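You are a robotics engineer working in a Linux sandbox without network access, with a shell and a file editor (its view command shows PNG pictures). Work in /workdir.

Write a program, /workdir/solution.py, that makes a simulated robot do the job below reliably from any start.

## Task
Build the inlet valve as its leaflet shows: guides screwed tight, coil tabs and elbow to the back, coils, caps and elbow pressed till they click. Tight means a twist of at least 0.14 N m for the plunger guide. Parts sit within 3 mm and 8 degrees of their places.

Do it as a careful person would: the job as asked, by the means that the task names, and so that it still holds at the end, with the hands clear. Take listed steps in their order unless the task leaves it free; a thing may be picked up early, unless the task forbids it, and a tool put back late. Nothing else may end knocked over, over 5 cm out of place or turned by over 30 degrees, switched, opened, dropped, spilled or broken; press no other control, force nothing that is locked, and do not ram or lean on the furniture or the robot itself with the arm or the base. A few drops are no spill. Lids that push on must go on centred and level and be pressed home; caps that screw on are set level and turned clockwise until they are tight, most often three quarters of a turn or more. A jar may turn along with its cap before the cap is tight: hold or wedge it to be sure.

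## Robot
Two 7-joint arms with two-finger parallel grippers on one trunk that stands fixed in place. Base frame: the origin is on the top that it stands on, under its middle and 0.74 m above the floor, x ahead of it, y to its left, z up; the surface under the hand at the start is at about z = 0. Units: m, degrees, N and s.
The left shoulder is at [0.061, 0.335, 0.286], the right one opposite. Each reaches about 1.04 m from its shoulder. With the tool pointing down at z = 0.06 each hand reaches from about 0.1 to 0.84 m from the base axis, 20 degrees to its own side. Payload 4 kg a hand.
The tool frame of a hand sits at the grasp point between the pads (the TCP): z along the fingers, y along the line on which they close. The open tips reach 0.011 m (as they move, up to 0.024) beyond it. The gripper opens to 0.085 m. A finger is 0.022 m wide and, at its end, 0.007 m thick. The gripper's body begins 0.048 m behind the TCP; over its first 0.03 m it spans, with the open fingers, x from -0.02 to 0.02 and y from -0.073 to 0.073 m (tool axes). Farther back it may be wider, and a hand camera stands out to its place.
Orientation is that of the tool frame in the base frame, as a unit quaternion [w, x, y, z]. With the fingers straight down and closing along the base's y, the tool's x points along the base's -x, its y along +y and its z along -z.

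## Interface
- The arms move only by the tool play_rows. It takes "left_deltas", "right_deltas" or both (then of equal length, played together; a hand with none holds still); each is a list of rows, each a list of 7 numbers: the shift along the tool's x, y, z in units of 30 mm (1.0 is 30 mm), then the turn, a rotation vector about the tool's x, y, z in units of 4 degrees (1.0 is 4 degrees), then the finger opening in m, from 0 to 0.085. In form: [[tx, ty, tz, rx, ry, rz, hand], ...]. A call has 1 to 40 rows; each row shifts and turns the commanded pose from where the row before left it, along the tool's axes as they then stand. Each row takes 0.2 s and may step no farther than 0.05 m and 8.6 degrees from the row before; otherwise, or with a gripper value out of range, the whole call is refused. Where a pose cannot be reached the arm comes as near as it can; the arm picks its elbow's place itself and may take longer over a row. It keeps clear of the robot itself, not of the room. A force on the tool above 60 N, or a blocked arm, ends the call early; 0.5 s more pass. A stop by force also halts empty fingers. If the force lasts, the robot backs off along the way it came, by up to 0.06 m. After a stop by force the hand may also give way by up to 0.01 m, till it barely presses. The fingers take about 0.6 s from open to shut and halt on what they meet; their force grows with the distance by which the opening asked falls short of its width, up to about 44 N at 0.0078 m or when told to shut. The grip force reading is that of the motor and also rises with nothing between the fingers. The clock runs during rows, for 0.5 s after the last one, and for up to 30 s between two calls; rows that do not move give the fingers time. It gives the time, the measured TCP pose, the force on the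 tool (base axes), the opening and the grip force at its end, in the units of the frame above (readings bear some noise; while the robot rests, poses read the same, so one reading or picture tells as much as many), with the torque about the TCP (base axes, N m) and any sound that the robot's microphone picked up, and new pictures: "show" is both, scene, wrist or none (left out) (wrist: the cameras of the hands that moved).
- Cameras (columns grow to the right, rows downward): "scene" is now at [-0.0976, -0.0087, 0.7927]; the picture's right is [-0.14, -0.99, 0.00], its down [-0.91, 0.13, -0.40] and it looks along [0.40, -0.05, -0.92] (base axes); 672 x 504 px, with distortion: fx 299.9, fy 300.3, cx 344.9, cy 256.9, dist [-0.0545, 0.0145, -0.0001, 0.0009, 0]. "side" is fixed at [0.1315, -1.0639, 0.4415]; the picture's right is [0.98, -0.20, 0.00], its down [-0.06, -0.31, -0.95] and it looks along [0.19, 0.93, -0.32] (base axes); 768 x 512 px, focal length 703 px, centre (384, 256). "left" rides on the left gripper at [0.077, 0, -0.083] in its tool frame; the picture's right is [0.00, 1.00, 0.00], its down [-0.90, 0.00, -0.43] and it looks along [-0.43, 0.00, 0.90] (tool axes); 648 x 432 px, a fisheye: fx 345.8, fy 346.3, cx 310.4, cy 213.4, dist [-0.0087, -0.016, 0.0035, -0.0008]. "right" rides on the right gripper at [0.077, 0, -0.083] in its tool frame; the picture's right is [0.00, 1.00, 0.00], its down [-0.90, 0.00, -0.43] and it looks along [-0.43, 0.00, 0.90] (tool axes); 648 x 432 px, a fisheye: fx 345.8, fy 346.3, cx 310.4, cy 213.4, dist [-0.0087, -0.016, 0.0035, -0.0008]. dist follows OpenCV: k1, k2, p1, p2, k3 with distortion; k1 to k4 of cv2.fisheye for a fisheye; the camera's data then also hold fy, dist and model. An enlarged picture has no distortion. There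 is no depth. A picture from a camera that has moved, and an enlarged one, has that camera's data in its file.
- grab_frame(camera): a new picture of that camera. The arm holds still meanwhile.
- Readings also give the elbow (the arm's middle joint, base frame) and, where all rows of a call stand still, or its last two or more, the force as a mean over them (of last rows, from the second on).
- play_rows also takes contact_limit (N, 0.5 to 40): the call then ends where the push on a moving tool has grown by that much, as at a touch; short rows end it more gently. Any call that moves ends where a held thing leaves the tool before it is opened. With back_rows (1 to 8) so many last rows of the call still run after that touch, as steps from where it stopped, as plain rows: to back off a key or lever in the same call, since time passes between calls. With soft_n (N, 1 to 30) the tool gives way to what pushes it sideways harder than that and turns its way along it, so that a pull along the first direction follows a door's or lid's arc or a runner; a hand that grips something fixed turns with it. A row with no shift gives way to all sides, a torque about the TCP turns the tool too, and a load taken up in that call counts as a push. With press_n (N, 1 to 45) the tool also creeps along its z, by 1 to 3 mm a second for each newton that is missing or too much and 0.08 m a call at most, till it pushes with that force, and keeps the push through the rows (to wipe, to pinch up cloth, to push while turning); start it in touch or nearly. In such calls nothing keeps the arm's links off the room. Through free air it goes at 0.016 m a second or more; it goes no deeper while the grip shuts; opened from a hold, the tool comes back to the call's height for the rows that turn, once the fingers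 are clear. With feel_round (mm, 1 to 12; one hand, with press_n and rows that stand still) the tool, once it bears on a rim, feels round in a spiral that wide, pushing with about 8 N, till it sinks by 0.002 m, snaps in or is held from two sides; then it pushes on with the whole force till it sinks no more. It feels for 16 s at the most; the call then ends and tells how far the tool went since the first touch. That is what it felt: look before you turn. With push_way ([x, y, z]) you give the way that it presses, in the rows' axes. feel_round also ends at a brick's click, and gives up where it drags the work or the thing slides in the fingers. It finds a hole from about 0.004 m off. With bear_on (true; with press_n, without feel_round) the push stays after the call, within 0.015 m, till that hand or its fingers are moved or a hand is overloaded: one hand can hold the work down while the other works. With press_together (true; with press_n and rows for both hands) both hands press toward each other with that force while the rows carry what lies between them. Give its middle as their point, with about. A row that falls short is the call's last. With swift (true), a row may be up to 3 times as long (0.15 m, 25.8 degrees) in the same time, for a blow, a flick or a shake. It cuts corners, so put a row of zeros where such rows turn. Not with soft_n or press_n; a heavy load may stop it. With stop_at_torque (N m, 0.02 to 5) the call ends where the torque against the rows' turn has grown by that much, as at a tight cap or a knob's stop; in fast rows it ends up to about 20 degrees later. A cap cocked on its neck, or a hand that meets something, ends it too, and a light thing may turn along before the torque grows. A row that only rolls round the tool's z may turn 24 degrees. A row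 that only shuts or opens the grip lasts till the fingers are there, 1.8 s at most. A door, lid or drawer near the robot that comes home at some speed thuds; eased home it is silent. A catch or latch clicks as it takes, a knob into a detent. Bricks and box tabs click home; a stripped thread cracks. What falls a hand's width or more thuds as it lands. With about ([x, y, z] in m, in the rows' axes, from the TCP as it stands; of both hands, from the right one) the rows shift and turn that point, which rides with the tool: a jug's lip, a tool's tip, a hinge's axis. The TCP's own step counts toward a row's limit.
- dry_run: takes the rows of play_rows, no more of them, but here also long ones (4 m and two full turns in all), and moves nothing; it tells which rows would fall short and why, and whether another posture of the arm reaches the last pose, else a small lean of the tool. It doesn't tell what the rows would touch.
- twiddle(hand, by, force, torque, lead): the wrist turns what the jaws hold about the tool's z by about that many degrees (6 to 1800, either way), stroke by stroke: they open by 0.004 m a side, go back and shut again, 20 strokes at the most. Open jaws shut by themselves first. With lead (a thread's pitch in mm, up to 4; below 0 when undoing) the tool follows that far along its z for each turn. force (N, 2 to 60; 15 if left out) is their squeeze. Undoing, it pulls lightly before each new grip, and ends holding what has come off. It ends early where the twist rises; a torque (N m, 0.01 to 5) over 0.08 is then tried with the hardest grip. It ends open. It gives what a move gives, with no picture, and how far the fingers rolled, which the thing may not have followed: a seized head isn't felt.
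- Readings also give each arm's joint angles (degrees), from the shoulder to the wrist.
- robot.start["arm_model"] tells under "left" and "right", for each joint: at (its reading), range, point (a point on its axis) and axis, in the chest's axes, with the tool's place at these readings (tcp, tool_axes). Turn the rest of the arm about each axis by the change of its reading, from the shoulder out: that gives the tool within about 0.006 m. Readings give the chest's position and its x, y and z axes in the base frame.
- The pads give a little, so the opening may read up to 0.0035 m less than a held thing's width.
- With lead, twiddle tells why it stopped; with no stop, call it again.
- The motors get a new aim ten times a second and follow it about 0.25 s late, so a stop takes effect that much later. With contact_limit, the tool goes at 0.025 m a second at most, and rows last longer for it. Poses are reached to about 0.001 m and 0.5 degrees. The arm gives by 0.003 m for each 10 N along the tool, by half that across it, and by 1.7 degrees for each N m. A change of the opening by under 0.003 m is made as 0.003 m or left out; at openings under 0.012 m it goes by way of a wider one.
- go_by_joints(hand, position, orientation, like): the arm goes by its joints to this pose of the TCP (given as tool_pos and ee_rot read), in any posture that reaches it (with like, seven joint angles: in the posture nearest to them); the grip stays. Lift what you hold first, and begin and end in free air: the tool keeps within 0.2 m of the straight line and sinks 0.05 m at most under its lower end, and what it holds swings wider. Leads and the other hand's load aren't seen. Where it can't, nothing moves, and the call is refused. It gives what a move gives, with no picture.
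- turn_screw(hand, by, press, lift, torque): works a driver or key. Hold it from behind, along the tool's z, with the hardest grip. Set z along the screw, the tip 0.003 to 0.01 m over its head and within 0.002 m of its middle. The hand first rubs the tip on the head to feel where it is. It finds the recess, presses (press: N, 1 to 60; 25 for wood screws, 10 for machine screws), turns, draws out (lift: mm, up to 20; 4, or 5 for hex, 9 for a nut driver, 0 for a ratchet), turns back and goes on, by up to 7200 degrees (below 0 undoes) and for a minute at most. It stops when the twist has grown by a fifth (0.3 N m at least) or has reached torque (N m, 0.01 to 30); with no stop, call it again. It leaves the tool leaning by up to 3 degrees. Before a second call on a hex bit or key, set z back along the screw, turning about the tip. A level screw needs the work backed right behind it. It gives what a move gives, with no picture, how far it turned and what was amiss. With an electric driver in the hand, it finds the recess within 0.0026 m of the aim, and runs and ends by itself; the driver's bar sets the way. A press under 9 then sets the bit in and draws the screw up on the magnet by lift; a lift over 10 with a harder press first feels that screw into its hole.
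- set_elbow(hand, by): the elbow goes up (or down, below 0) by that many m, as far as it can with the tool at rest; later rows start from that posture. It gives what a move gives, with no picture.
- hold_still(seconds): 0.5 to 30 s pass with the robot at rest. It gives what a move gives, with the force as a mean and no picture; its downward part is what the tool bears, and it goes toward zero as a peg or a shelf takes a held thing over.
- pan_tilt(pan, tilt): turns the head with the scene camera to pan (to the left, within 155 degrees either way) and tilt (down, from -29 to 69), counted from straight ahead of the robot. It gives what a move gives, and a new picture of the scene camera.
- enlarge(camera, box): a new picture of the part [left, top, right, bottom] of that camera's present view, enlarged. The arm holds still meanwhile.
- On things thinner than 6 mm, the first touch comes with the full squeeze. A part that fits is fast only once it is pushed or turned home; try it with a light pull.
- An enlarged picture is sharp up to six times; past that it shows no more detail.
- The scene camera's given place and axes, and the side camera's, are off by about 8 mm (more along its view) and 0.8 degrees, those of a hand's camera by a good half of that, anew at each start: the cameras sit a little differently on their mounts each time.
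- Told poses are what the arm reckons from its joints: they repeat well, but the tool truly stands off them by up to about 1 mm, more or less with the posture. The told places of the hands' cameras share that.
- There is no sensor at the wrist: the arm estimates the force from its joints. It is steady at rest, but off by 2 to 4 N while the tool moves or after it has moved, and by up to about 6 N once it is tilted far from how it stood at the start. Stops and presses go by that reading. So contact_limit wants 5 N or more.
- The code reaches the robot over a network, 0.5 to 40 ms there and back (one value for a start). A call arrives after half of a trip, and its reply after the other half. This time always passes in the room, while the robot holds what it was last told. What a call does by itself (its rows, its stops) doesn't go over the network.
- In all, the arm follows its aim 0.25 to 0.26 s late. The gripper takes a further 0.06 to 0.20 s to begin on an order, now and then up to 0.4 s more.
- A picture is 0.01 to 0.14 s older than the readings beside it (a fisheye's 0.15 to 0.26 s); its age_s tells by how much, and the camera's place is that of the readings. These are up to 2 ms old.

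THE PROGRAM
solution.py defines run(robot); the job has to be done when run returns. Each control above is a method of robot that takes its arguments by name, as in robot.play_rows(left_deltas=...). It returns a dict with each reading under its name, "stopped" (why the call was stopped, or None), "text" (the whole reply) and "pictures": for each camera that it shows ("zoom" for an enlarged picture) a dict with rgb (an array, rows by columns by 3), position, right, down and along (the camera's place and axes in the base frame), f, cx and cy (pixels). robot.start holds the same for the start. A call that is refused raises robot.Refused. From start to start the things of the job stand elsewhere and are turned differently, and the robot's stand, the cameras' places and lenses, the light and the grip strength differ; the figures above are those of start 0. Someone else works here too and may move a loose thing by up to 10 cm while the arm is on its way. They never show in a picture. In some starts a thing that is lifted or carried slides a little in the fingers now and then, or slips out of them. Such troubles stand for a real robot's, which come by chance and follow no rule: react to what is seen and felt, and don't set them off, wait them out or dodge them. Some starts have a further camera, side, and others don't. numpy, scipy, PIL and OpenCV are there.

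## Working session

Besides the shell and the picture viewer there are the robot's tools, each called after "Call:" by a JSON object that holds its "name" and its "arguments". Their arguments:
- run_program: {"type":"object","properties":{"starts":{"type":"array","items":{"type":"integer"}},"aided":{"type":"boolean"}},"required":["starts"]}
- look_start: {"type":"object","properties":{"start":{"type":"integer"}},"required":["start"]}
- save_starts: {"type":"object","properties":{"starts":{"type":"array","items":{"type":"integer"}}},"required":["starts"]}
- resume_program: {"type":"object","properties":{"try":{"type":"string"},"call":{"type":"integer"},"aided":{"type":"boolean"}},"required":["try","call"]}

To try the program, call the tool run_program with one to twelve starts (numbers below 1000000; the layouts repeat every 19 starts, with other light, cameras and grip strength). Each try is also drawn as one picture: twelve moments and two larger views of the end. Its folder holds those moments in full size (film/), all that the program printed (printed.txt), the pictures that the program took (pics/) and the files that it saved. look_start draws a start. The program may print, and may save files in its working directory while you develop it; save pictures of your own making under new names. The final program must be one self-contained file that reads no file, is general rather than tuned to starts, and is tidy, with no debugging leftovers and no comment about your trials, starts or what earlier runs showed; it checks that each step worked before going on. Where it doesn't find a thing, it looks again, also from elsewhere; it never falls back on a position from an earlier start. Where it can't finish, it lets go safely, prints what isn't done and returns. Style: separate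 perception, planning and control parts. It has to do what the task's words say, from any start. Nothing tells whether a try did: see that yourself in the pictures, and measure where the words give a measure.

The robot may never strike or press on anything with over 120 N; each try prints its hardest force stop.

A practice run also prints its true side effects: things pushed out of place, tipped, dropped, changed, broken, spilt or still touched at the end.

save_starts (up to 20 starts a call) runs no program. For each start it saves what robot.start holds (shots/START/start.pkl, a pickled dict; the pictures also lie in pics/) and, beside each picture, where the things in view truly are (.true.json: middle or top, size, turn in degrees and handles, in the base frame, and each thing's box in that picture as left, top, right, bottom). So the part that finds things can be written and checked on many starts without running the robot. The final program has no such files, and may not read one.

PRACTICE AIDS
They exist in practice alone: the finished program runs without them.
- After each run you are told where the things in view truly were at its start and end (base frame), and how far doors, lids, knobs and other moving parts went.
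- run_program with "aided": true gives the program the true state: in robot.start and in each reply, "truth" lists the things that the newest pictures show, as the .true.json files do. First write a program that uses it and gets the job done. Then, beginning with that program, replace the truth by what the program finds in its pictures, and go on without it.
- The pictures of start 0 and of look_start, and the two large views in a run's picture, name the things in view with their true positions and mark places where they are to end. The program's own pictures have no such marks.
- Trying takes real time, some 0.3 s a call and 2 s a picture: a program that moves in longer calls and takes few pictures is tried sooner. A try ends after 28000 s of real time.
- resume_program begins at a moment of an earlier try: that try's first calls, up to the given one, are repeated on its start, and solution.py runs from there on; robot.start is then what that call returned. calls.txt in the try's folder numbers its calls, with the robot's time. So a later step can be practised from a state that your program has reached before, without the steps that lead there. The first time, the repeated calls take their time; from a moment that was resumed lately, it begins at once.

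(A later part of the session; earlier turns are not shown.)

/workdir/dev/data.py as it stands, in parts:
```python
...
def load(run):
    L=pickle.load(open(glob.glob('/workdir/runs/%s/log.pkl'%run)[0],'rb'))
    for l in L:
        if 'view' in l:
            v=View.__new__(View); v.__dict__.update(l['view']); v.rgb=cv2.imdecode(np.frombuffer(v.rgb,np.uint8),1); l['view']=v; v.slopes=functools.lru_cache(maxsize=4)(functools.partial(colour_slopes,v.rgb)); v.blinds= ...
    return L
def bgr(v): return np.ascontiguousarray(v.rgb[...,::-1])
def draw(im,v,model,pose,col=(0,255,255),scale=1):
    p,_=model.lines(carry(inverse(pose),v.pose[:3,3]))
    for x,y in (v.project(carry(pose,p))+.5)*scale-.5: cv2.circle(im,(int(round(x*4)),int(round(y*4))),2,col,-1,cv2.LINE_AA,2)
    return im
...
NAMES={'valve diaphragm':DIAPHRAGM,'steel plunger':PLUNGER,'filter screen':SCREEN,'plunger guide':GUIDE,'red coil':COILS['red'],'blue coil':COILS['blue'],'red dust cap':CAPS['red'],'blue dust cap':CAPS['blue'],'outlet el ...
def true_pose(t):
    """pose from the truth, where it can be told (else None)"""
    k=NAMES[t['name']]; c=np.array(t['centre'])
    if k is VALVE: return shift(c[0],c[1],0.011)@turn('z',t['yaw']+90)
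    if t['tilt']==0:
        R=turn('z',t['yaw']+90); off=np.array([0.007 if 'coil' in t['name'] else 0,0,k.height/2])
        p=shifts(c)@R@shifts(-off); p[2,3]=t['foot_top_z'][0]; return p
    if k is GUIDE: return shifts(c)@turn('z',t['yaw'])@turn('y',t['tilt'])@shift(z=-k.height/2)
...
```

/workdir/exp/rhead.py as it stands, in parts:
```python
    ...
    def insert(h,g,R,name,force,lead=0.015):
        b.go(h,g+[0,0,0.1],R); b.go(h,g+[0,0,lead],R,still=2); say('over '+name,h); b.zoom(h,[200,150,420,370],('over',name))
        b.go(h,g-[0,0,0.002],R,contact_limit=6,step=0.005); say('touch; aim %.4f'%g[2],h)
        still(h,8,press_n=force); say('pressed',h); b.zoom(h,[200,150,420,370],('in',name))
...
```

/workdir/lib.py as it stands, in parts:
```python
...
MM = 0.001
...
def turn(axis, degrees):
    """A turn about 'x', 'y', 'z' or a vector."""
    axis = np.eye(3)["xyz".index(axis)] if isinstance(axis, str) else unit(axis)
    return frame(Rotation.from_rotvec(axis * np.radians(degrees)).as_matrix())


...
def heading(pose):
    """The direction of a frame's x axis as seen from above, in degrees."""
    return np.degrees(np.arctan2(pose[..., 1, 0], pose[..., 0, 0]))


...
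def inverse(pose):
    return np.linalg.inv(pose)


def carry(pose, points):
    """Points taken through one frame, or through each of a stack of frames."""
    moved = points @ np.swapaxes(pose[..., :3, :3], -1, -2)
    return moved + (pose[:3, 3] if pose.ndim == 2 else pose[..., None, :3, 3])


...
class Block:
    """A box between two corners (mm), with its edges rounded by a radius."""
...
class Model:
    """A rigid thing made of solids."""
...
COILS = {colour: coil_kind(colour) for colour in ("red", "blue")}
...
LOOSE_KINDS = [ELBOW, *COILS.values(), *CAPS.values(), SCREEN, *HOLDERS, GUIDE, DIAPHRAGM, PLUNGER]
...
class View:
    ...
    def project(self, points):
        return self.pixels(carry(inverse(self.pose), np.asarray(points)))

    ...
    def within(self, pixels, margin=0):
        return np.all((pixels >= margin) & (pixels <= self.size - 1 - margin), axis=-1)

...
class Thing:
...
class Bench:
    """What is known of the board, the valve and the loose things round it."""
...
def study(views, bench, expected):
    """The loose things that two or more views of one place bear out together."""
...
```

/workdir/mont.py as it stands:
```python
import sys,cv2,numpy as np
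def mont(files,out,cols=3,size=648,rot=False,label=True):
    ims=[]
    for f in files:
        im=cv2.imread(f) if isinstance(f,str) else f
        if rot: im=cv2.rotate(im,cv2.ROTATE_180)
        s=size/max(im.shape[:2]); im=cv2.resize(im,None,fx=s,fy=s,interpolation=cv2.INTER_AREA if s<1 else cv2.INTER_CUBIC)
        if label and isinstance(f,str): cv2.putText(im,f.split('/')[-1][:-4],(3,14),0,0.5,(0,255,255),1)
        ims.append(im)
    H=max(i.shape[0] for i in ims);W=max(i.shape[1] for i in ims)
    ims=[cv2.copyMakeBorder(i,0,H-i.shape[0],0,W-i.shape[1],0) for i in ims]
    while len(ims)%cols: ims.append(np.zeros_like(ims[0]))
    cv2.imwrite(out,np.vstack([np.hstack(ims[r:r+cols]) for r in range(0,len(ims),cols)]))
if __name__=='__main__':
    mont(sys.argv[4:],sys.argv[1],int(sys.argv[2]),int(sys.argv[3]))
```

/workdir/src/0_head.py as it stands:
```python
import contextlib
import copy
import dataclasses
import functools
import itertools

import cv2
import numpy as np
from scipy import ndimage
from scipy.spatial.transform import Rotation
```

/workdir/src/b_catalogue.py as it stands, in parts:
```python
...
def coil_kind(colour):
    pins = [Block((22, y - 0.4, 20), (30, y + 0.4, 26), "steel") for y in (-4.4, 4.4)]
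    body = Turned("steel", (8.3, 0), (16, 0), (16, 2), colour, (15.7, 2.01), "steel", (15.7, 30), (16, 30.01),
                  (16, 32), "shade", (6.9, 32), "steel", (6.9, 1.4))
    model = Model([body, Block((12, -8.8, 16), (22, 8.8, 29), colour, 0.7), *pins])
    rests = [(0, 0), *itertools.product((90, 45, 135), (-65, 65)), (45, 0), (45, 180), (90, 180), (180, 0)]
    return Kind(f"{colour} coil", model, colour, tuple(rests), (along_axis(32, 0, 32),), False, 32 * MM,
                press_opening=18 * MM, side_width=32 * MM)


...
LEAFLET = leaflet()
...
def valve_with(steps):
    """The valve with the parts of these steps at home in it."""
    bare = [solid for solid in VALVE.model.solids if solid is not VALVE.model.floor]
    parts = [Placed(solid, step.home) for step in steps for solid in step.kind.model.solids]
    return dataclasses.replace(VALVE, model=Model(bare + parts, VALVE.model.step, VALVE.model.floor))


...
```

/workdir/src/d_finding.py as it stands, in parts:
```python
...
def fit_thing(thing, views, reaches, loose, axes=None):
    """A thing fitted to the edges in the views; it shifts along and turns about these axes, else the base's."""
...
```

```bash
cd /workdir && cat src/i_handling* src/j_job* dev/rec.py build.sh lg.sh
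```

```text
class Fitter:
    """Takes parts, puts them down, sets them in and fastens them. Each method checks its own work."""

    def __init__(self, scout):
        self.scout = scout
        self.random = np.random.default_rng(0)
        self.unrest = 0.0       # how much chance goes into plans, so that a failed one is not repeated
        self.last_place = None  # where a part was last handled

    @property
    def bench(self):
        return self.scout.bench

    def dice(self, count):
        return self.unrest * self.random.random(count)

    def take(self, plan, original):
        arm, thing = self.scout.use(plan.arm), plan.thing
        self.last_place = thing.middle
        tool = thing.pose @ plan.grip
        top = carry(thing.pose, np.vstack(thing.kind.model.lattices))[:, 2].max()
        height = max(top + 8 * MM - hand_cloud(plan.opening).lowest(tool), 25 * MM)
        arm.opening = plan.opening
        arm.travel(self.bench, raised(tool, height), tool)
        view = arm.picture(self.bench, thing.middle, thing.radius + 20 * MM)
        view = view.behind(*self.bench.blinds(thing.middle, thing.radius))
        seen = fit_thing(thing, [view], (3, 2, 1), SLIDING)
        if seen.support < max(0.22, 0.55 * thing.support) or np.linalg.norm(seen.middle - thing.middle) > 4 * MM:
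            raise Setback(f"the {thing.kind.name} is not where it was")
        tool = seen.pose @ plan.grip
        arm.settle(raised(tool, height))
        if arm.lower(tool) > 2.5 * MM:
            raise Setback(f"the hand met something on its way down to the {thing.kind.name}")
        width = arm.grip(plan.width - (2.5 * MM if thing.kind.delicate else 9 * MM))
        self.bench.loose.remove(original)
        if not -4.5 * MM < width - plan.width < 1.5 * MM:
            arm.let_go(plan.opening)
            raise Setback(f"the fingers did not shut well on the {thing.kind.name}")
        arm.load, arm.held_width = Thing(thing.kind, inverse(plan.grip)), plan.width
        if arm.rise(height)["stopped"]:
            raise Setback(f"the {thing.kind.name} did not come up")

    def track_load(self, arm, view):
        load = follow_load(arm.load, view)
        if load is None:
            raise Setback(f"the {arm.load.kind.name} cannot be made out in the fingers")
        arm.load = load

    def hover(self, plan, goal_for, height, sight):
        """Brings the load over its goal, as pictures show both; returns the tool pose for the goal.

        goal_for() is the load's goal by the latest knowledge, and sight(view) adds to that.
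        """
        arm = plan.arm
        tool = goal_for() @ inverse(arm.load.pose)
        for _ in range(4):
            arm.travel(self.bench, raised(tool, height), tool)
            middle = carry(arm.pose, arm.load.middle)
            view = arm.picture(self.bench, middle - height / 2 * UP, 45 * MM + height / 3)
            self.track_load(arm, view)
            sight(view.behind((arm.load.kind.model, arm.pose @ arm.load.pose)))
            tool = goal_for() @ inverse(arm.load.pose)
            if hand_cloud(plan.width).clearance(tool[None], self.bench.obstacles(arm.side))[0] < -1.5 * MM:
                raise Setback(f"the {arm.load.kind.name} has slid too far in the fingers")
            if arm.is_at(raised(tool, height), 3 * MM, 3):
                arm.settle(raised(tool, height))
                return tool
        raise Setback(f"the {arm.load.kind.name} does not keep still in the fingers")

    def put_down(self, plan):
        arm, kind = plan.arm, plan.thing.kind
        resting = Thing(kind, plan.goal)

        def check_spot(view):
            for thing in glimpse(view, self.bench):
                if thing.sure and np.linalg.norm(thing.middle - resting.middle) < thing.radius + resting.radius + 0.01:
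                    self.scout.note([thing])
                    raise Setback(f"something lies where the {kind.name} was to go")

        tool = self.hover(plan, lambda: plan.goal, 25 * MM, check_spot)
        self.last_place = resting.middle
        if arm.lower(raised(tool, -0.5 * MM)) > 4 * MM:
            raise Setback(f"the {kind.name} met something on its way down")
        arm.let_go(plan.release)
        arm.rise(2 * resting.radius)
        self.bench.loose.append(resting)

    def set_in(self, plan, step):
        arm, spun = plan.arm, inverse(self.bench.valve.pose) @ plan.goal
        self.last_place = plan.goal[:3, 3]
        self.scout.forget_sounds()
        for _ in range(3):
            tool = self.hover(plan, lambda: self.bench.valve.pose @ spun, step.clear + 8 * MM,
                              self.scout.track_valve)
            arm.lower(raised(tool, -1 * MM), step.entry + 4 * MM)
            if arm.pose[2, 3] - tool[2, 3] > step.proud:
                arm.press(9, 4, feel_round=3)
            if self.scout.heard_click() or self.sits_in(arm, step):
                arm.let_go(plan.release)
                arm.rise(step.kind.height + 5 * MM)
                return
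            arm.rise(tool[2, 3] + step.clear + 8 * MM - arm.pose[2, 3])
        raise Setback(f"the {step} does not go in")

    def sits_in(self, arm, step):
        """Whether the part, still in the fingers, is in its place as far as it goes with a light push."""
        view = arm.picture(self.bench, carry(arm.pose, arm.load.middle), 50 * MM)
        self.scout.track_valve(view.behind((step.kind.model, arm.pose @ arm.load.pose)))
        self.track_load(arm, view.behind(self.bench.valve.body))
        return Misfit.of(step, self.bench.valve, arm.pose @ arm.load.pose).engaged(step)

    def reach_over(self, step, height, opening, swing=0, headings=range(0, 360, 5)):
        """Brings upright fingers over a fitted part; returns the arm and its pose with the tips at that height."""
        valve = dataclasses.replace(self.bench.valve, kind=valve_with(self.scout.others(step)))
        arm, chosen = plan_upright(self.scout.arms, dataclasses.replace(self.bench, valve=valve), step, height, opening,
                                   self.dice, headings, swing)
        above = step.kind.height + step.proud + 8 * MM - height + 5 * MM * (step.kind in COILS.values())
        self.scout.use(arm).opening = opening
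        arm.travel(self.bench, raised(upright_pose(valve, step, height, opening, chosen), above))
        self.scout.track_valve(arm.picture(self.bench, carry(valve.pose, step.home[:3, 3]), 60 * MM))
        tool = upright_pose(self.bench.valve, step, height, opening, chosen)
        arm.settle(raised(tool, above))
        return arm, tool

    def straddle(self, step, *where, **how):
        """Brings upright fingers down on both sides of a fitted part."""
        arm, tool = self.reach_over(step, *where, **how)
        if arm.lower(tool) > 3 * MM:
            raise Setback(f"the fingers met the {step} on their way down")
        return arm, tool

    def turn_true(self, step, misfit):
        """Takes the part by its sides where it sits, and turns it to face the back."""
        width = step.kind.side_width
        arm, tool = self.straddle(step, step.kind.height + misfit.height - 15 * MM, width + 12 * MM,
                                  swing=misfit.turned, headings=(misfit.turned, misfit.turned + 180))
        arm.grip(width - 5 * MM)
        arm.play(arm.moves([arm.pose @ turn("z", misfit.turned)], swing=3) + [np.zeros(6)])
        arm.grip(width + 12 * MM)
        arm.rise(35 * MM)

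    def press(self, step, forces):
        """Presses on the part's top with the finger tips, ever harder, until it clicks."""
        arm, tool = self.reach_over(step, step.kind.height, step.kind.press_opening)
        if arm.lower(raised(tool, -1 * MM), step.proud + 3 * MM) > step.proud + 4 * MM:
            raise Setback(f"the fingers met the {step} too high up")
        for force in forces:
            arm.press(min(force, 45))
            if force > 45:
                arm.follow([raised(arm.pose, (45 - force) * ARM_GIVE)], MM)
            if self.scout.heard_click():
                break
        arm.rise(30 * MM)

    def screw_home(self, step):
        """Spins the guide down by its stem."""
        stem = step.kind.holds[0].width
        arm, tool = self.straddle(step, 34 * MM, stem + 9 * MM, swing=90)
        arm.grip(stem - 3 * MM)
        arm.play(np.tile([0, 0, 0, 0, 0, np.radians(7.5)], (12, 1)), press_n=6, stop_at_torque=0.3)
        for _ in range(5):
            reply = arm.call("twiddle", hand=arm.side, by=1260, force=20, torque=0.15, lead=THREAD_PITCH / MM)
            arm.opening = float(arm.reading("width"))
            if reply["stopped"] and abs(reply["fingers rolled"]) < 200 or arm.pose[2, 3] < tool[2, 3] - 8 * MM:
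                break
        arm.grip(stem + 12 * MM)
        arm.rise(40 * MM)

    def tighten(self, step):
        """Turns the guide by its nut until the twist, read as the fingers let go, is well over what is asked."""
        nut = step.kind.holds[1].width
        arm, tool = self.straddle(step, 7.5 * MM, nut + 8 * MM, swing=20)
        twists, tight = [], False
        while len(twists) < 10 and not tight:
            arm.settle(tool)
            arm.grip(nut - 5.5 * MM)
            arm.play(np.tile([0, 0, 0, 0, 0, np.radians(2.5)], (8, 1)))
            held = arm.reading("wrist_torque")[2]
            arm.grip(nut + 8 * MM)
            twists.append(held - arm.reading("wrist_torque")[2])
            tight = len(twists) > 2 and np.median(twists[-3:]) > 1.7 * TIGHT
        arm.rise(60 * MM)
        if not tight:
            raise Setback(f"the {step} is not tight")

    def clear_hands(self):
        """After a setback: lifts the hands, and lays what they hold on the board."""
        for arm in self.scout.arms:
            if not arm.parked:
                arm.rise(np.clip(0.12 - arm.cloud.lowest(arm.pose), 0, 70 * MM))
            if arm.load:
                self.last_place = carry(arm.pose, arm.load.middle)
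                if arm.reading("grasp_force") > 8:
                    self.lay_aside(arm)
                arm.let_go(arm.held_width + 16 * MM)
                arm.rise(np.clip(0.1 - arm.cloud.lowest(arm.pose), 0, 70 * MM))

    def lay_aside(self, arm):
        spots, costs = free_spots(self.bench, Thing(arm.load.kind, arm.pose @ arm.load.pose))
        poses = (shifts(spots + 0.09 * UP)[:, None] @ turns("z", range(0, 360, 30)) @ TOOL_DOWN).reshape(-1, 4, 4)
        costs = np.repeat(costs, 12) + arm.kinematics.strain(poses) + self.dice(len(poses))
        costs[arm.cloud.clearance(raised(poses, -40 * MM), self.bench.obstacles(arm.side)[1:]) < 5 * MM] += 10
        arm.travel(self.bench, poses[costs.argmin()])
        arm.lower(raised(arm.pose, BOARD_TOP + 2 * MM - hand_cloud(arm.gap).lowest(arm.pose)), 45 * MM)
        self.last_place = arm.pose[:3, 3]


# ======================================================================================
# The job: the leaflet's steps in their order, each checked before the next
# ======================================================================================

class Job:
    ATTEMPTS = 8

    def __init__(self, robot):
        self.scout = Scout(robot)
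        self.fitter = Fitter(self.scout)
        self.done = set()

    def persist(self, action, *arguments):
        """Repeats an action after each setback, with the hands cleared in between."""
        for attempt in range(self.ATTEMPTS):
            self.fitter.unrest = min(0.6 * attempt, 2.0)
            try:
                return action(attempt, *arguments)
            except Setback as setback:
                print(f"Setback: {setback}.")
                with contextlib.suppress(Setback):
                    if self.scout.bench:
                        self.fitter.clear_hands()
        raise Setback("too many setbacks")

    def run(self):
        self.persist(lambda attempt: self.scout.get_bearings())
        for step in LEAFLET:
            self.persist(self.do, step)
            for doubted in self.scout.doubted:
                self.persist(self.do, doubted)

    def do(self, attempt, step):
        """Does what a step still needs."""
        scout, fitter = self.scout, self.fitter
        self.done.discard(step)
        misfit = scout.review(step) if attempt or step in scout.fitted else None
        if step not in scout.fitted:
            self.bring(step, attempt)
            scout.set_fitted([*scout.fitted, step])
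        elif not step.fastening and not misfit.at_home:
            fitter.press(step, [6])
        if not step.kind.round:
            self.align(step)
        if step.fastening == "click":
            fitter.press(step, (18, 30, 45, 55))
            if not scout.heard_click() and attempt < 2:
                raise Setback(f"the {step} did not click")
        elif step.fastening == "screw":
            fitter.screw_home(step)
            fitter.tighten(step)
        misfit = scout.review(step)
        if not misfit or not misfit.at_home:
            raise Setback(f"the {step} is not at home")
        self.done.add(step)

    def align(self, step):
        for _ in range(4):
            misfit = self.scout.review(step)
            if misfit is None:
                raise Setback(f"the {step} is not in its place")
            if abs(misfit.turned) < 3:
                return
            self.fitter.turn_true(step, misfit)
        raise Setback(f"the {step} does not come to face the back")

    def bring(self, step, attempt):
        """Finds a part, moves it until it is handy, and sets it in."""
        scout, fitter = self.scout, self.fitter
        for moves in range(5):
            thing = self.find(step, attempt)
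            plan = plan_next(scout.arms, scout.bench, thing, step, fitter.dice, 2 + moves)
            if plan is None:
                raise Setback(f"there is no way to take the {thing.kind.name}")
            fitter.take(plan, thing)
            if plan.final:
                return fitter.set_in(plan, step)
            fitter.put_down(plan)
        raise Setback(f"the {step.kind.name} cannot be made handy")

    def find(self, step, attempt):
        """A part for the step, freshly seen from close by."""
        scout, kind = self.scout, step.kind
        near = self.fitter.last_place
        for count in range(4):
            known = [thing for thing in scout.bench.loose if thing.kind is kind]
            if known:
                thing = known[-1 - attempt % len(known)]
                near = thing.middle
                found = [other for other in scout.inspect(thing) if other.kind is kind]
                if found:
                    return min(found, key=lambda other: np.linalg.norm(other.middle - near))
            scout.search(kind, near, count)
        raise Setback(f"no {kind.name} is to be seen")

    def finish(self):
        with contextlib.suppress(Setback):
            if self.scout.bench:
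                self.fitter.clear_hands()
                self.scout.use(None)
        missing = [str(step) for step in LEAFLET if step not in self.done]
        print("Not done: " + ", ".join(missing) if missing else "The valve is built.")


def run(robot):
    job = Job(robot)
    try:
        job.run()
    except Setback as setback:
        print(f"Giving up: {setback}.")
    finally:
        job.finish()


# ---- development only ----
import pickle, time, traceback
np.set_printoptions(precision=2, suppress=True, linewidth=200)
LOG, TXT, NOW = [], open('log.txt', 'w'), dict(t=0.0, n=0, truth=None)
def say(*a): print('%6.1f %4.0f' % (NOW['t'], time.process_time()), *a, file=TXT, flush=True)
def mm(x): return np.round(np.array(x) * 1000, 1)
def mv(a, b): return (move_between(a, b) * [1e3, 1e3, 1e3, 57.3, 57.3, 57.3]).round(1)
def tell(t): return 'None' if t is None else '%s@%s tilt %.0f hd %.0f sup %.2f sh %.2f' % (t.kind.name, mm(t.middle), t.tilt, heading(t.pose), t.support, t.share)
def wrap(owner, name, after=None, before=None):
    old = owner[name] if isinstance(owner, dict) else getattr(owner, name)
    def new(*a, **k):
        if before: before(*a, **k)
        r = old(*a, **k)
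        if after: after(r, *a, **k)
        return r
    owner.__setitem__(name, new) if isinstance(owner, dict) else setattr(owner, name, new)
def on_call(r, arm, control, **k):
    NOW['t'] = r.get('t', NOW['t']); NOW['n'] += 1; NOW['truth'] = r.get('truth', NOW['truth'])
    opts = {a: b for a, b in k.items() if a not in ('left_deltas', 'right_deltas', 'hand', 'push_way', 'box', 'camera', 'position', 'orientation', 'like')}
    if control == 'dry_run':
        NOW['n'] -= 0
        if r.get(arm.side + ' hand would fall short') or NOW.setdefault('dry', 0) < 1: say('  dry', r['text'][:300].replace('\n', ' | ') if NOW.get('dry', 0) < 3 else str(r.get(arm.side + ' hand would fall short'))[:120], 'J', arm.joints); NOW['dry'] = NOW.get('dry', 0) + 1
    elif control == 'set_elbow': pass
    elif opts or r.get('stopped') or r.get('heard') or control == 'go_by_joints':
        say('  #%d' % NOW['n'], arm.side[0], control, opts, mm(arm.pose[:3, 3]), 'F', arm.reading('ft_force'), 'Tz', arm.reading('wrist_torque')[2], 'w', mm(arm.reading('width')), 'g', arm.reading('grasp_force'), 'STOP ' + r['stopped'][:70] if r.get('stopped') else '', 'HEARD %s' % r['heard'] if r.get('heard') else '', 'rolled %s' % r['fingers rolled'] if 'fingers rolled' in r else '')
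def on_picture(view, arm, bench, target, radius):
    v = dict(view.__dict__); v['rgb'] = cv2.imencode('.jpg', np.ascontiguousarray(view.rgb), [1, 97, cv2.IMWRITE_JPEG_SAMPLING_FACTOR, 0x111111])[1].tobytes(); v['blinds'] = []; del v['slopes']
    view.index = len(LOG)
    LOG.append(dict(side=arm.side, view=v, truth=arm.readings.get('truth'), gap=arm.gap, target=target, board=bench.board, valve=bench.valve and bench.valve.pose, t=NOW['t'], fitted=[LEAFLET.index(s) for s in NOW['job'].scout.fitted], load=arm.load and (LOOSE_KINDS.index(arm.load.kind), arm.load.pose), fits=[]))
def mark(views, *things):
    for v in views: LOG[v.index]['fits'] += [(LOOSE_KINDS.index(t.kind), t.pose) for t in things if t]
    return 'v%s' % [v.index for v in views]
def true_near(t):
    T = [x for x in NOW['truth'] or [] if t.kind.name.split()[-1] in x['name'] and x['name'] != 'plunger guide' * (t.kind is PLUNGER)]
    x = min(T, key=lambda x: np.linalg.norm(t.middle - x['centre']), default=None)
    return '' if x is None else 'TRUE %s tilt %s yaw %s' % (mm(x['centre']), x['tilt'], x['yaw'])
G = globals()
wrap(Arm, 'call', on_call); wrap(Arm, 'picture', on_picture)
wrap(Arm, 'grip', lambda r, arm, o: say('  grip', mm(o), '->', mm(r), 'g', arm.reading('grasp_force'), 'F', arm.reading('ft_force'), 'Tz', arm.reading('wrist_torque')[2]))
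wrap(Job, 'run', before=lambda job: NOW.update(job=job))
wrap(Job, 'do', before=lambda job, a, step: say('=== DO', step, 'attempt', a, 'call', NOW['n']))
def on_setback(e, m):
    say('!!! SETBACK', m, 'call', NOW['n'])
    b = NOW['job'].scout.bench
    if b: STATES.append(dict(m=m, n=NOW['n'], board=b.board, valve=b.valve and b.valve.pose, fitted=[LEAFLET.index(s) for s in NOW['job'].scout.fitted], loose=[(LOOSE_KINDS.index(t.kind), t.pose) for t in b.loose], readings={k: v for k, v in NOW['job'].scout.arms[0].readings.items() if k != 'pictures'}, goal=NOW.get('goal'), arms=[(a.opening, a.held_width, a.load and (LOOSE_KINDS.index(a.load.kind), a.load.pose)) for a in NOW['job'].scout.arms]))
STATES = []
wrap(Setback, '__init__', before=on_setback)
wrap(Arm, 'travel', before=lambda arm, b, g, *a: NOW.update(goal=(arm.side, g)))
wrap(G, 'calibrate', lambda r, views, v: say('calibrate', mv(np.eye(4), r[0]), tell(r[1])))
wrap(G, 'study', lambda r, views, b, e: say('study', mark(views, *r), '; '.join(tell(t) for t in r if t.kind not in HOLDERS)))
wrap(G, 'glimpse', lambda r, view, b: mark([view], *r))
wrap(Scout, 'take_stock', lambda r, s, v: say('stock', 'wanting', {k.name: s.wanting(k) for k in LOOSE_KINDS if k not in HOLDERS and s.wanting(k)}))
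wrap(G, 'plan_next', lambda p, *a: say('plan', p and '%s final %s lean %.0f/%.0f open %s/%s cost %.1f goal %s grip %s' % (p.arm.side, p.final, lean(p.thing.pose @ p.grip), lean(p.goal @ p.grip), mm(p.opening), mm(p.release), p.cost, mm(p.goal[:3, 3]), mm(p.grip[:3, 3])), p and true_near(p.thing)))
def true_off(t, R):
    T = [x for x in NOW['truth'] or [] if t.kind.name.split()[-1] in x['name'] and x['name'] != 'plunger guide' * (t.kind is PLUNGER)]
    p = t.kind.model.skin(2 * MM)[0]; c = carry(t.pose, (p.min(0) + p.max(0)) / 2)
    x = min(T, key=lambda x: np.linalg.norm(c - x['centre']), default=None)
    return '' if x is None else 'true-it %s tilt %s/%.0f' % (mm((x['centre'] - c) @ R), x['tilt'], t.tilt)
wrap(G, 'follow_valve', lambda r, v, view: say('  valve', mark([view]), r and mv(v.pose, r.pose)[[0, 1, 2, 5]], r and round(r.support, 2)))
wrap(G, 'follow_load', lambda r, l, view: say('  load', mark([view], r and Thing(r.kind, view.tool @ r.pose)), r and mm(r.middle - l.middle), r and round(apart(l.pose, r.pose)[1]), r and round(r.support, 2), true_off(Thing(l.kind, view.tool @ (r or l).pose), view.tool[:3, :3])))
wrap(Misfit, '__init__', lambda r, m, *a: say('  misfit', mm(a[:2]), np.round(a[2:], 1)))
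wrap(G, 'seated_part', lambda r, s, v, o, views: say('  seated', mark(views, r), tell(r), true_near(r or Thing(s.kind, v.pose @ s.home))))
wrap(G, 'seems_gone', lambda r, s, *a: r and say('  DOUBT', s))
wrap(G, 'fit_thing', lambda r, t, views, reaches, loose, *a: reaches == (3, 2, 1) and loose is SLIDING and len(views) == 1 and say('  hoverfit', mark(views, r), mm(r.middle - t.middle), round(r.support, 2), 'was', round(t.support, 2)))
real_run = run
def run(robot):
    try: real_run(robot)
    except Exception: say(traceback.format_exc()); print("EXC")
    finally: say('END', [(t['name'][-9:], t['centre'], t['tilt'], t['yaw']) for t in NOW['truth'] or []]); pickle.dump(LOG, open('log.pkl', 'wb')); pickle.dump(STATES, open('states.pkl', 'wb'))
#!/bin/sh
# build.sh            -> solution.py (final form)
# build.sh dev/x.py   -> solution.py with the dev file(s) appended
cd /workdir
cat src/0_head.py src/[a-z]_*.py > lib.py
cat lib.py "$@" > solution.py
python3 -c "import ast;ast.parse(open('solution.py').read())" && wc -l solution.py
#!/bin/sh
# lg.sh run from to : compact log
f=$(ls -d runs/$1)/log.txt
sed -n "$2,$3p" $f | sed -e "s/play_rows //; s/{'contact_limit': 7}/low/; s/  */ /g; s/\[ /[/g; s/ \]/]/g; s/stopped in row [0-9]* ([a-z]* hand): //; s/'//g" | cut -c1-${4:-170}
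```

```bash
cd /workdir && cat dev/sv.py dev/data.py; cat /tmp/t3.py; grep -n "coil" runs/022_start0/log.txt | cut -c1-220 | head -30
```

```text
"""sv.py run i j k ... : montage of logged views with their fits -> pics/a.png"""
import sys; sys.path.insert(0,'dev')
from data import *
L=load(sys.argv[1]); ims=[]; idx=[int(a) for a in sys.argv[2:] if a.isdigit()]
for i in idx:
    l=L[i]; im=bgr(l['view'])
    if '-raw' not in sys.argv:
        for k,p in l['fits']: draw(im,l['view'],LOOSE_KINDS[k].model,p)
    if '-v' in sys.argv: draw(im,l['view'],valve_with(tuple(LEAFLET[k] for k in l['fitted'])).model,l['valve'],(255,0,255))
    cv2.putText(im,str(i),(4,24),0,.9,(0,255,0),2); ims.append(im)
n=min(len(ims),4 if len(ims)<13 else 6); mont(ims,'pics/a.png',n,min(648,1900//n))
import sys,pickle,glob,time; sys.path.insert(0,'/workdir')
from lib import *
from mont import mont
np.set_printoptions(precision=4,suppress=True,linewidth=170)
def load(run):
    L=pickle.load(open(glob.glob('/workdir/runs/%s/log.pkl'%run)[0],'rb'))
    for l in L:
        if 'view' in l:
            v=View.__new__(View); v.__dict__.update(l['view']); v.rgb=cv2.imdecode(np.frombuffer(v.rgb,np.uint8),1); l['view']=v; v.slopes=functools.lru_cache(maxsize=4)(functools.partial(colour_slopes,v.rgb)); v.blinds=[(hand_shape(round(l.get('gap',.085)/MM))[0],v.tool)]
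    return L
def bgr(v): return np.ascontiguousarray(v.rgb[...,::-1])
def draw(im,v,model,pose,col=(0,255,255),scale=1):
    p,_=model.lines(carry(inverse(pose),v.pose[:3,3]))
    for x,y in (v.project(carry(pose,p))+.5)*scale-.5: cv2.circle(im,(int(round(x*4)),int(round(y*4))),2,col,-1,cv2.LINE_AA,2)
    return im
MOUNT=pickle.load(open('/workdir/dev/mount.pkl','rb'))
RUNS=sorted({k[0] for k in MOUNT})
def loadc(run):
    L=load(run)
    for l in L:
        if 'view' in l: l['view'].pose=l['view'].mounted(MOUNT[run,l['side']])
    return L
def rect(v,x0,x1,y0,y1,z,cell):
    g=np.stack(np.broadcast_arrays(np.arange(x1,x0,-cell)[:,None],np.arange(y1,y0,-cell),z),-1)
    return cv2.remap(bgr(v),v.project(g).astype(np.float32),None,cv2.INTER_LINEAR)
NAMES={'valve diaphragm':DIAPHRAGM,'steel plunger':PLUNGER,'filter screen':SCREEN,'plunger guide':GUIDE,'red coil':COILS['red'],'blue coil':COILS['blue'],'red dust cap':CAPS['red'],'blue dust cap':CAPS['blue'],'outlet elbow':ELBOW,'valve body':VALVE}
def true_pose(t):
    """pose from the truth, where it can be told (else None)"""
    k=NAMES[t['name']]; c=np.array(t['centre'])
    if k is VALVE: return shift(c[0],c[1],0.011)@turn('z',t['yaw']+90)
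    if t['tilt']==0:
        R=turn('z',t['yaw']+90); off=np.array([0.007 if 'coil' in t['name'] else 0,0,k.height/2])
        p=shifts(c)@R@shifts(-off); p[2,3]=t['foot_top_z'][0]; return p
    if k is GUIDE: return shifts(c)@turn('z',t['yaw'])@turn('y',t['tilt'])@shift(z=-k.height/2)
def box_centre(th):
    p=th.kind.model.skin(2*MM)[0]; return carry(th.pose,(p.min(0)+p.max(0))/2)
import sys; sys.path.insert(0,'/workdir/dev')
from data import *
IM=[]; L=load('022_start0')
for idx,k in (((173,174),7),((181,182),8)):
    l=L[idx[0]]; step=LEAFLET[k]; fitted=tuple(LEAFLET[i] for i in l['fitted']); valve=Thing(valve_with(fitted),l['valve']); t0=time.time()
    views=[L[i]['view'] for i in idx]; found=[follow_valve(valve,v) for v in views]
    pose=between(found[0].pose,found[1].pose,.5); valve.pose=pose; views=[v.moved(pose@inverse(f.pose)) for v,f in zip(views,found)]
    others=tuple(s for s in fitted if s is not step); p=seated_part(step,valve,others,views)
    IM+=[cv2.resize(cv2.getRectSubPix(draw(cv2.resize(bgr(v),None,fx=2,fy=2),v,step.kind.model,p.pose,scale=2),(520,520),tuple(2*v.project(p.middle))),(475,475)) for v in views]
    m=p and Misfit.of(step,valve,p.pose)
    print(idx,step,[round(f.support,2) for f in found],'%.1f'%(apart(found[0].pose,found[1].pose)[0]*1e3),p and '%.2f %.2f | %.1f %.1f %.1f %.1f'%(p.support,p.share,m.across*1e3,m.height*1e3,m.tilt,m.turned),[str(o) for o in others if not o.fastening and not covered(o,fitted) and seems_gone(o,valve,tuple(s for s in fitted if s is not o),views)],'%.1fs'%(time.time()-t0))
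for i in (44,52,59,68,80,98,109,126,130,166,170,178,186,193,208):
    l=L[i]; k=LOOSE_KINDS[l['load'][0]]; v=l['view']; ld=Thing(k,l['load'][1]); t0=time.time(); r=follow_load(ld,v) or ld
    T=[t for t in l['truth'] if NAMES.get(t['name']) is k]; c0,c=(box_centre(Thing(k,v.tool@x.pose)) for x in (ld,r)); t=min(T,key=lambda t:np.linalg.norm(c-t['centre'])); R=v.tool[:3,:3]
    print(i,k.name,((c0-t['centre'])@R*1e3).round(1),((c-t['centre'])@R*1e3).round(1),'%.2f %.2f %.0f %.1fs'%(r.support,r.score,apart(ld.pose,r.pose)[1],time.time()-t0))
    if i in (44,59,126,130): IM.append(cv2.resize(draw(bgr(v),v,k.model,v.tool@r.pose),(475,475)))
mont(IM,'/workdir/pics/a.png',4,475)
9: 134.4   17 study v[21, 22] blue coil@[328.1 211.6  27. ] tilt 0 hd 170 sup 0.54 sh 0.37; diaphragm@[271.8 237.5  18.5] tilt 0 hd -0 sup 0.69 sh 0.51; plunger@[328.  266.4  26. ] tilt 0 hd 0 sup 0.60 sh 0.17
48: 304.7   32 study v[41, 42] blue coil@[328.4 209.3  27. ] tilt 0 hd -173 sup 0.47 sh 0.42; diaphragm@[272.3 237.1  18.5] tilt 0 hd -0 sup 0.67 sh 0.55
84: 411.1   39 study v[56, 57] blue coil@[335.3 203.2  27. ] tilt 0 hd -90 sup 0.61 sh 0.39; plunger@[328.4 266.5  26. ] tilt 0 hd 0 sup 0.49 sh 0.16
502:1921.5  102 === DO red coil (red seat) attempt 0 call 1150
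503:1929.2  103 study v[163, 164] red coil@[ 219.8 -391.9   27. ] tilt 0 hd -157 sup 0.53 sh 0.50
511:1956.7  105 study v[167, 168] red coil@[ 242.  -300.4   27. ] tilt 0 hd -162 sup 0.50 sh 0.47
529:2034.4  108   seated v[173, 174] red coil@[294.  -47.4  86.8] tilt 0 hd 0 sup 0.49 sh 0.39 TRUE [296. -49.  86.] tilt 0 yaw -99.0
531:2034.4  108 === DO blue coil (blue seat) attempt 0 call 1227
532:2044.3  109 study v[175, 176] blue coil@[329.  209.5  27. ] tilt 0 hd -170 sup 0.46 sh 0.40
549:2099.7  112   seated v[181, 182] blue coil@[ 293.7 -116.    87.2] tilt 0 hd -1 sup 0.53 sh 0.35 TRUE [ 295. -115.   86.] tilt 0 yaw -87.0
```

```bash
cd /workdir && cat > /tmp/t4.py <<'E'
import sys; sys.path.insert(0,'/workdir/dev')
from data import *
IM=[]; L=load('022_start0')
S=[]
for i,l in enumerate(L):
    v=l['view']
    for t in l['truth'] or []:
        if 'coil' in t['name'] and t['tilt']==0:
            k=NAMES[t['name']]; p=true_pose(t)
            if l['load'] and LOOSE_KINDS[l['load'][0]] is k: continue
            px=v.project(p[:3,3]+[0,0,.016]); d=np.linalg.norm(v.eye-p[:3,3])
            sc=v.focal/d*1e-3
            if v.within(px,30*sc) and sc>3.0:
                body=dataclasses.replace(k,model=Model(k.model.solids[:1]))
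                f=fit_thing(Thing(body,p),[v],(3,2,1),(4*MM,4*MM,0.05*MM,1e-3,1e-3,1e-3))
                e=carry(inverse(f.pose),v.eye); az=np.degrees(np.arctan2(e[1],e[0])); el=np.degrees(np.arctan2(e[2],np.hypot(e[0],e[1])))
                if f.support>0.45: S.append((i,k,f.pose,sc,az,el,f.support))
for s in S: print(s[0],s[1].name,'%.1f az %.0f el %.0f sup %.2f'%s[3:])
pickle.dump([(s[0],s[1].name.split()[0],s[2]) for s in S],open('/tmp/coils.pkl','wb'))
E
python3 /tmp/t4.py
```

```text
21 blue coil 3.6 az -47 el 59 sup 0.68
163 red coil 3.9 az 112 el 57 sup 0.65
164 red coil 3.9 az -168 el 59 sup 0.76
165 red coil 6.2 az 168 el 41 sup 0.85
167 red coil 3.9 az -178 el 69 sup 0.70
168 red coil 3.9 az 103 el 58 sup 0.64
169 red coil 5.8 az -172 el 63 sup 0.83
172 red coil 5.2 az -50 el 66 sup 0.62
173 red coil 3.8 az -51 el 63 sup 0.54
174 red coil 3.8 az -141 el 59 sup 0.67
175 blue coil 3.8 az 29 el 67 sup 0.53
176 blue coil 3.8 az 114 el 58 sup 0.71
177 blue coil 5.7 az 36 el 64 sup 0.66
180 blue coil 5.2 az -68 el 65 sup 0.59
181 red coil 3.3 az -63 el 51 sup 0.53
181 blue coil 3.8 az -62 el 64 sup 0.59
182 blue coil 3.8 az 28 el 59 sup 0.53
188 red coil 4.8 az -46 el 70 sup 0.57
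189 red coil 3.9 az -128 el 47 sup 0.65
195 blue coil 4.0 az 135 el 51 sup 0.73
196 blue coil 4.9 az 44 el 63 sup 0.68
```

```bash
cd /workdir && cat > /tmp/t5.py <<'E'
import sys; sys.path.insert(0,'/workdir/dev')
from data import *
IM=[]; L=load('022_start0'); C=pickle.load(open('/tmp/coils.pkl','rb'))
for i,c,p in C:
    if (i,c) in ((21,'blue'),(163,'red'),(177,'blue'),(172,'red'),(180,'blue'),(182,'blue'),(176,'blue'),(196,'blue')):
        v=L[i]['view']; k=COILS[c]; sc=v.focal/np.linalg.norm(v.eye-p[:3,3])*1e-3; s=11/sc
        im=cv2.resize(bgr(v),None,fx=s,fy=s,interpolation=cv2.INTER_CUBIC)
        draw(im,v,k.model,p,scale=s)
        IM.append(cv2.getRectSubPix(im,(475,475),tuple(s*v.project(carry(p,np.array([.016,0,.022]))))))
mont(IM,'/workdir/pics/a.png',4,475)
E
python3 /tmp/t5.py
```

```text
(no output)
```

View /workdir/pics/a.png

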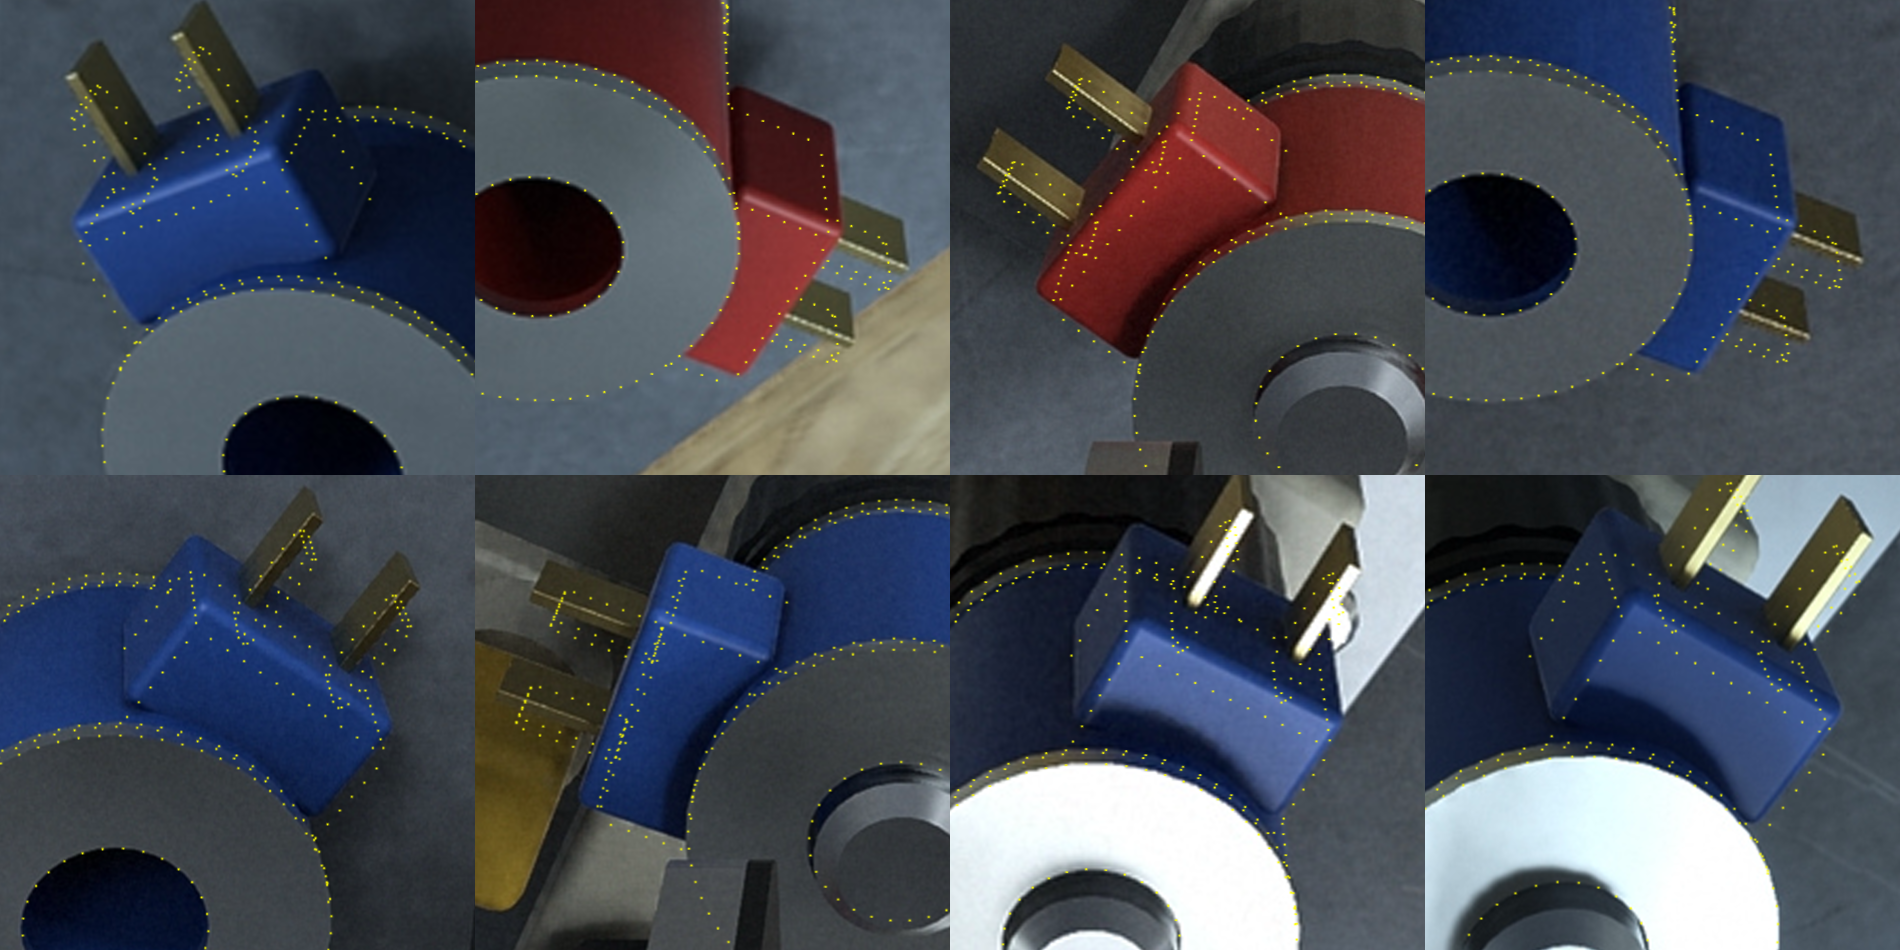

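```bash
cd /workdir && cat > /tmp/t6.py <<'E'
import sys; sys.path.insert(0,'/workdir/dev')
from data import *
from scipy.optimize import least_squares
L=load('022_start0'); C={(i,c):p for i,c,p in pickle.load(open('/tmp/coils.pkl','rb'))}
P={(21,'blue'):((0,0),[(76,220),(272,152)],[(322,70)],[(72,76),(178,35)],[(100,42),(203,2)]),
(163,'red'):((475,0),[(840,232),(742,375)],[(832,122)],[(908,266),(853,342)],[(903,226),(852,303)]),
(172,'red'):((950,0),[(1180,130),(1038,292)],[(1192,63)],[(1050,73),(981,160)],[(1064,45),(995,129)]),
(176,'blue'):((1425,0),[(1792,220),(1698,372)],[(1778,118)],[(1862,260),(1810,338)],[(1855,217),(1804,297)]),
(177,'blue'):((0,475),[(203,603),(388,728)],[(195,537)],[(318,518),(413,580)],[(307,487),(400,552)]),
(180,'blue'):((475,475),[(660,617),(583,803)],[(673,543)],[(533,595),(500,688)],[(543,561),(508,657)]),
(182,'blue'):((950,475),[(1140,617),(1343,718)],[(1140,523)],[(1249,513),(1355,568)],[(1242,477),(1346,524)])}
def res(u):
    xo,yh,zt,zb,px,py,pt,pb=u[:8]; out=[]
    for n,(key,(o,a,b,c,d)) in enumerate(P.items()):
        v=L[key[0]]['view']; p=C[key]; s=11/(v.focal/np.linalg.norm(v.eye-p[:3,3])*1e-3); c0=s*v.project(carry(p,np.array([.016,0,.022])))
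        q=p@turn('z',u[8+n])
        for pts,(x,y,z) in ((a,(xo,yh,zt)),(b,(xo,yh,zb)),(c,(px,py,pt)),(d,(px,py,pb))):
            m=(v.project(carry(q,np.array([[x,y,z],[x,-y,z]])*MM))+.5)*s-.5-c0+237+o
            for t in pts: e=m-t; out+=list(e[np.linalg.norm(e,axis=1).argmin()])
        out.append(u[8+n]*2)
    return np.array(out)
r=least_squares(res,[22,9,26,14,31,4.5,22,16]+[0]*7); print(r.x.round(1),np.abs(r.fun).mean())
E
python3 /tmp/t6.py
```

```text
[23.1  8.5 27.  12.3 32.2  4.5 22.6 16.5 -0.5  0.   0.   1.5  1.1 -0.3 -0.4] 1.8822377105738288
```

```bash
cd /workdir && python3 - <<'E'
import re
p='src/b_catalogue.py'; s=open(p).read()
s=s.replace('pins = [Block((22, y - 0.4, 20), (30, y + 0.4, 26), "steel") for y in (-4.4, 4.4)]','pins = [Block((23, y - 0.4, 16.4), (32, y + 0.4, 22.6)) for y in (-4.5, 4.5)]')
s=s.replace('Block((12, -8.8, 16), (22, 8.8, 29), colour, 0.7)','Block((12, -8.8, 12), (23.3, 8.8, 27.1), colour, 0.7)')
open(p,'w').write(s)
E
sh build.sh dev/rec.py && python3 /tmp/t3.py 2>&1 | head -3; sed -i 's/for i in (44,52.*/for i in ():/' /tmp/t3.py; python3 - <<'E'
import sys; sys.path.insert(0,'/workdir/dev')
from data import *
L=load('022_start0')
for idx in ((21,22),(41,42),(56,57),(163,164),(167,168),(175,176)):
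    l=L[idx[0]]; b=Bench(l['board'],Thing(valve_with(tuple(LEAFLET[i] for i in l['fitted'])),l['valve']))
    k,p=[f for f in l['fits'] if LOOSE_KINDS[f[0]] in COILS.values()][0]
    r=[t for t in study([L[i]['view'] for i in idx],b,Thing(LOOSE_KINDS[k],p)) if t.kind in COILS.values()]
    print(idx,[(t.kind.name,round(heading(t.pose),1),round(t.support,2),round(t.share,2)) for t in r],[(t['name'],t['yaw']+90) for t in l['truth'] if 'coil' in t['name']])
E
```

```text
2429 solution.py
(173, 174) red coil (red seat) [np.float64(0.51), np.float64(0.55)] 0.2 0.66 0.47 | 0.1 0.5 0.0 -9.1 [] 2.0s
(181, 182) blue coil (blue seat) [np.float64(0.47), np.float64(0.55)] 0.5 0.69 0.45 | 0.3 0.1 0.3 3.0 [] 2.3s
44 diaphragm [-0.   0.3  0.8] [-0.4 -1.   0.5] 0.73 0.64 0 0.1s
(21, 22) [('blue coil', np.float64(-174.8), np.float64(0.68), np.float32(0.46))] [('red coil', 199.0), ('blue coil', 185.0)]
(41, 42) [('blue coil', np.float64(-174.6), np.float64(0.65), np.float32(0.53))] [('red coil', 199.0), ('blue coil', 185.0)]
(56, 57) [('blue coil', np.float64(-174.8), np.float64(0.67), np.float32(0.48))] [('red coil', 199.0), ('blue coil', 185.0)]
(163, 164) [('red coil', np.float64(-161.3), np.float64(0.57), np.float32(0.51))] [('red coil', 199.0), ('blue coil', 185.0)]
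(167, 168) [('red coil', np.float64(-167.6), np.float64(0.55), np.float32(0.52))] [('red coil', 192.0), ('blue coil', 185.0)]
(175, 176) [('blue coil', np.float64(-173.9), np.float64(0.57), np.float32(0.46))] [('red coil', -9.0), ('blue coil', 185.0)]
```

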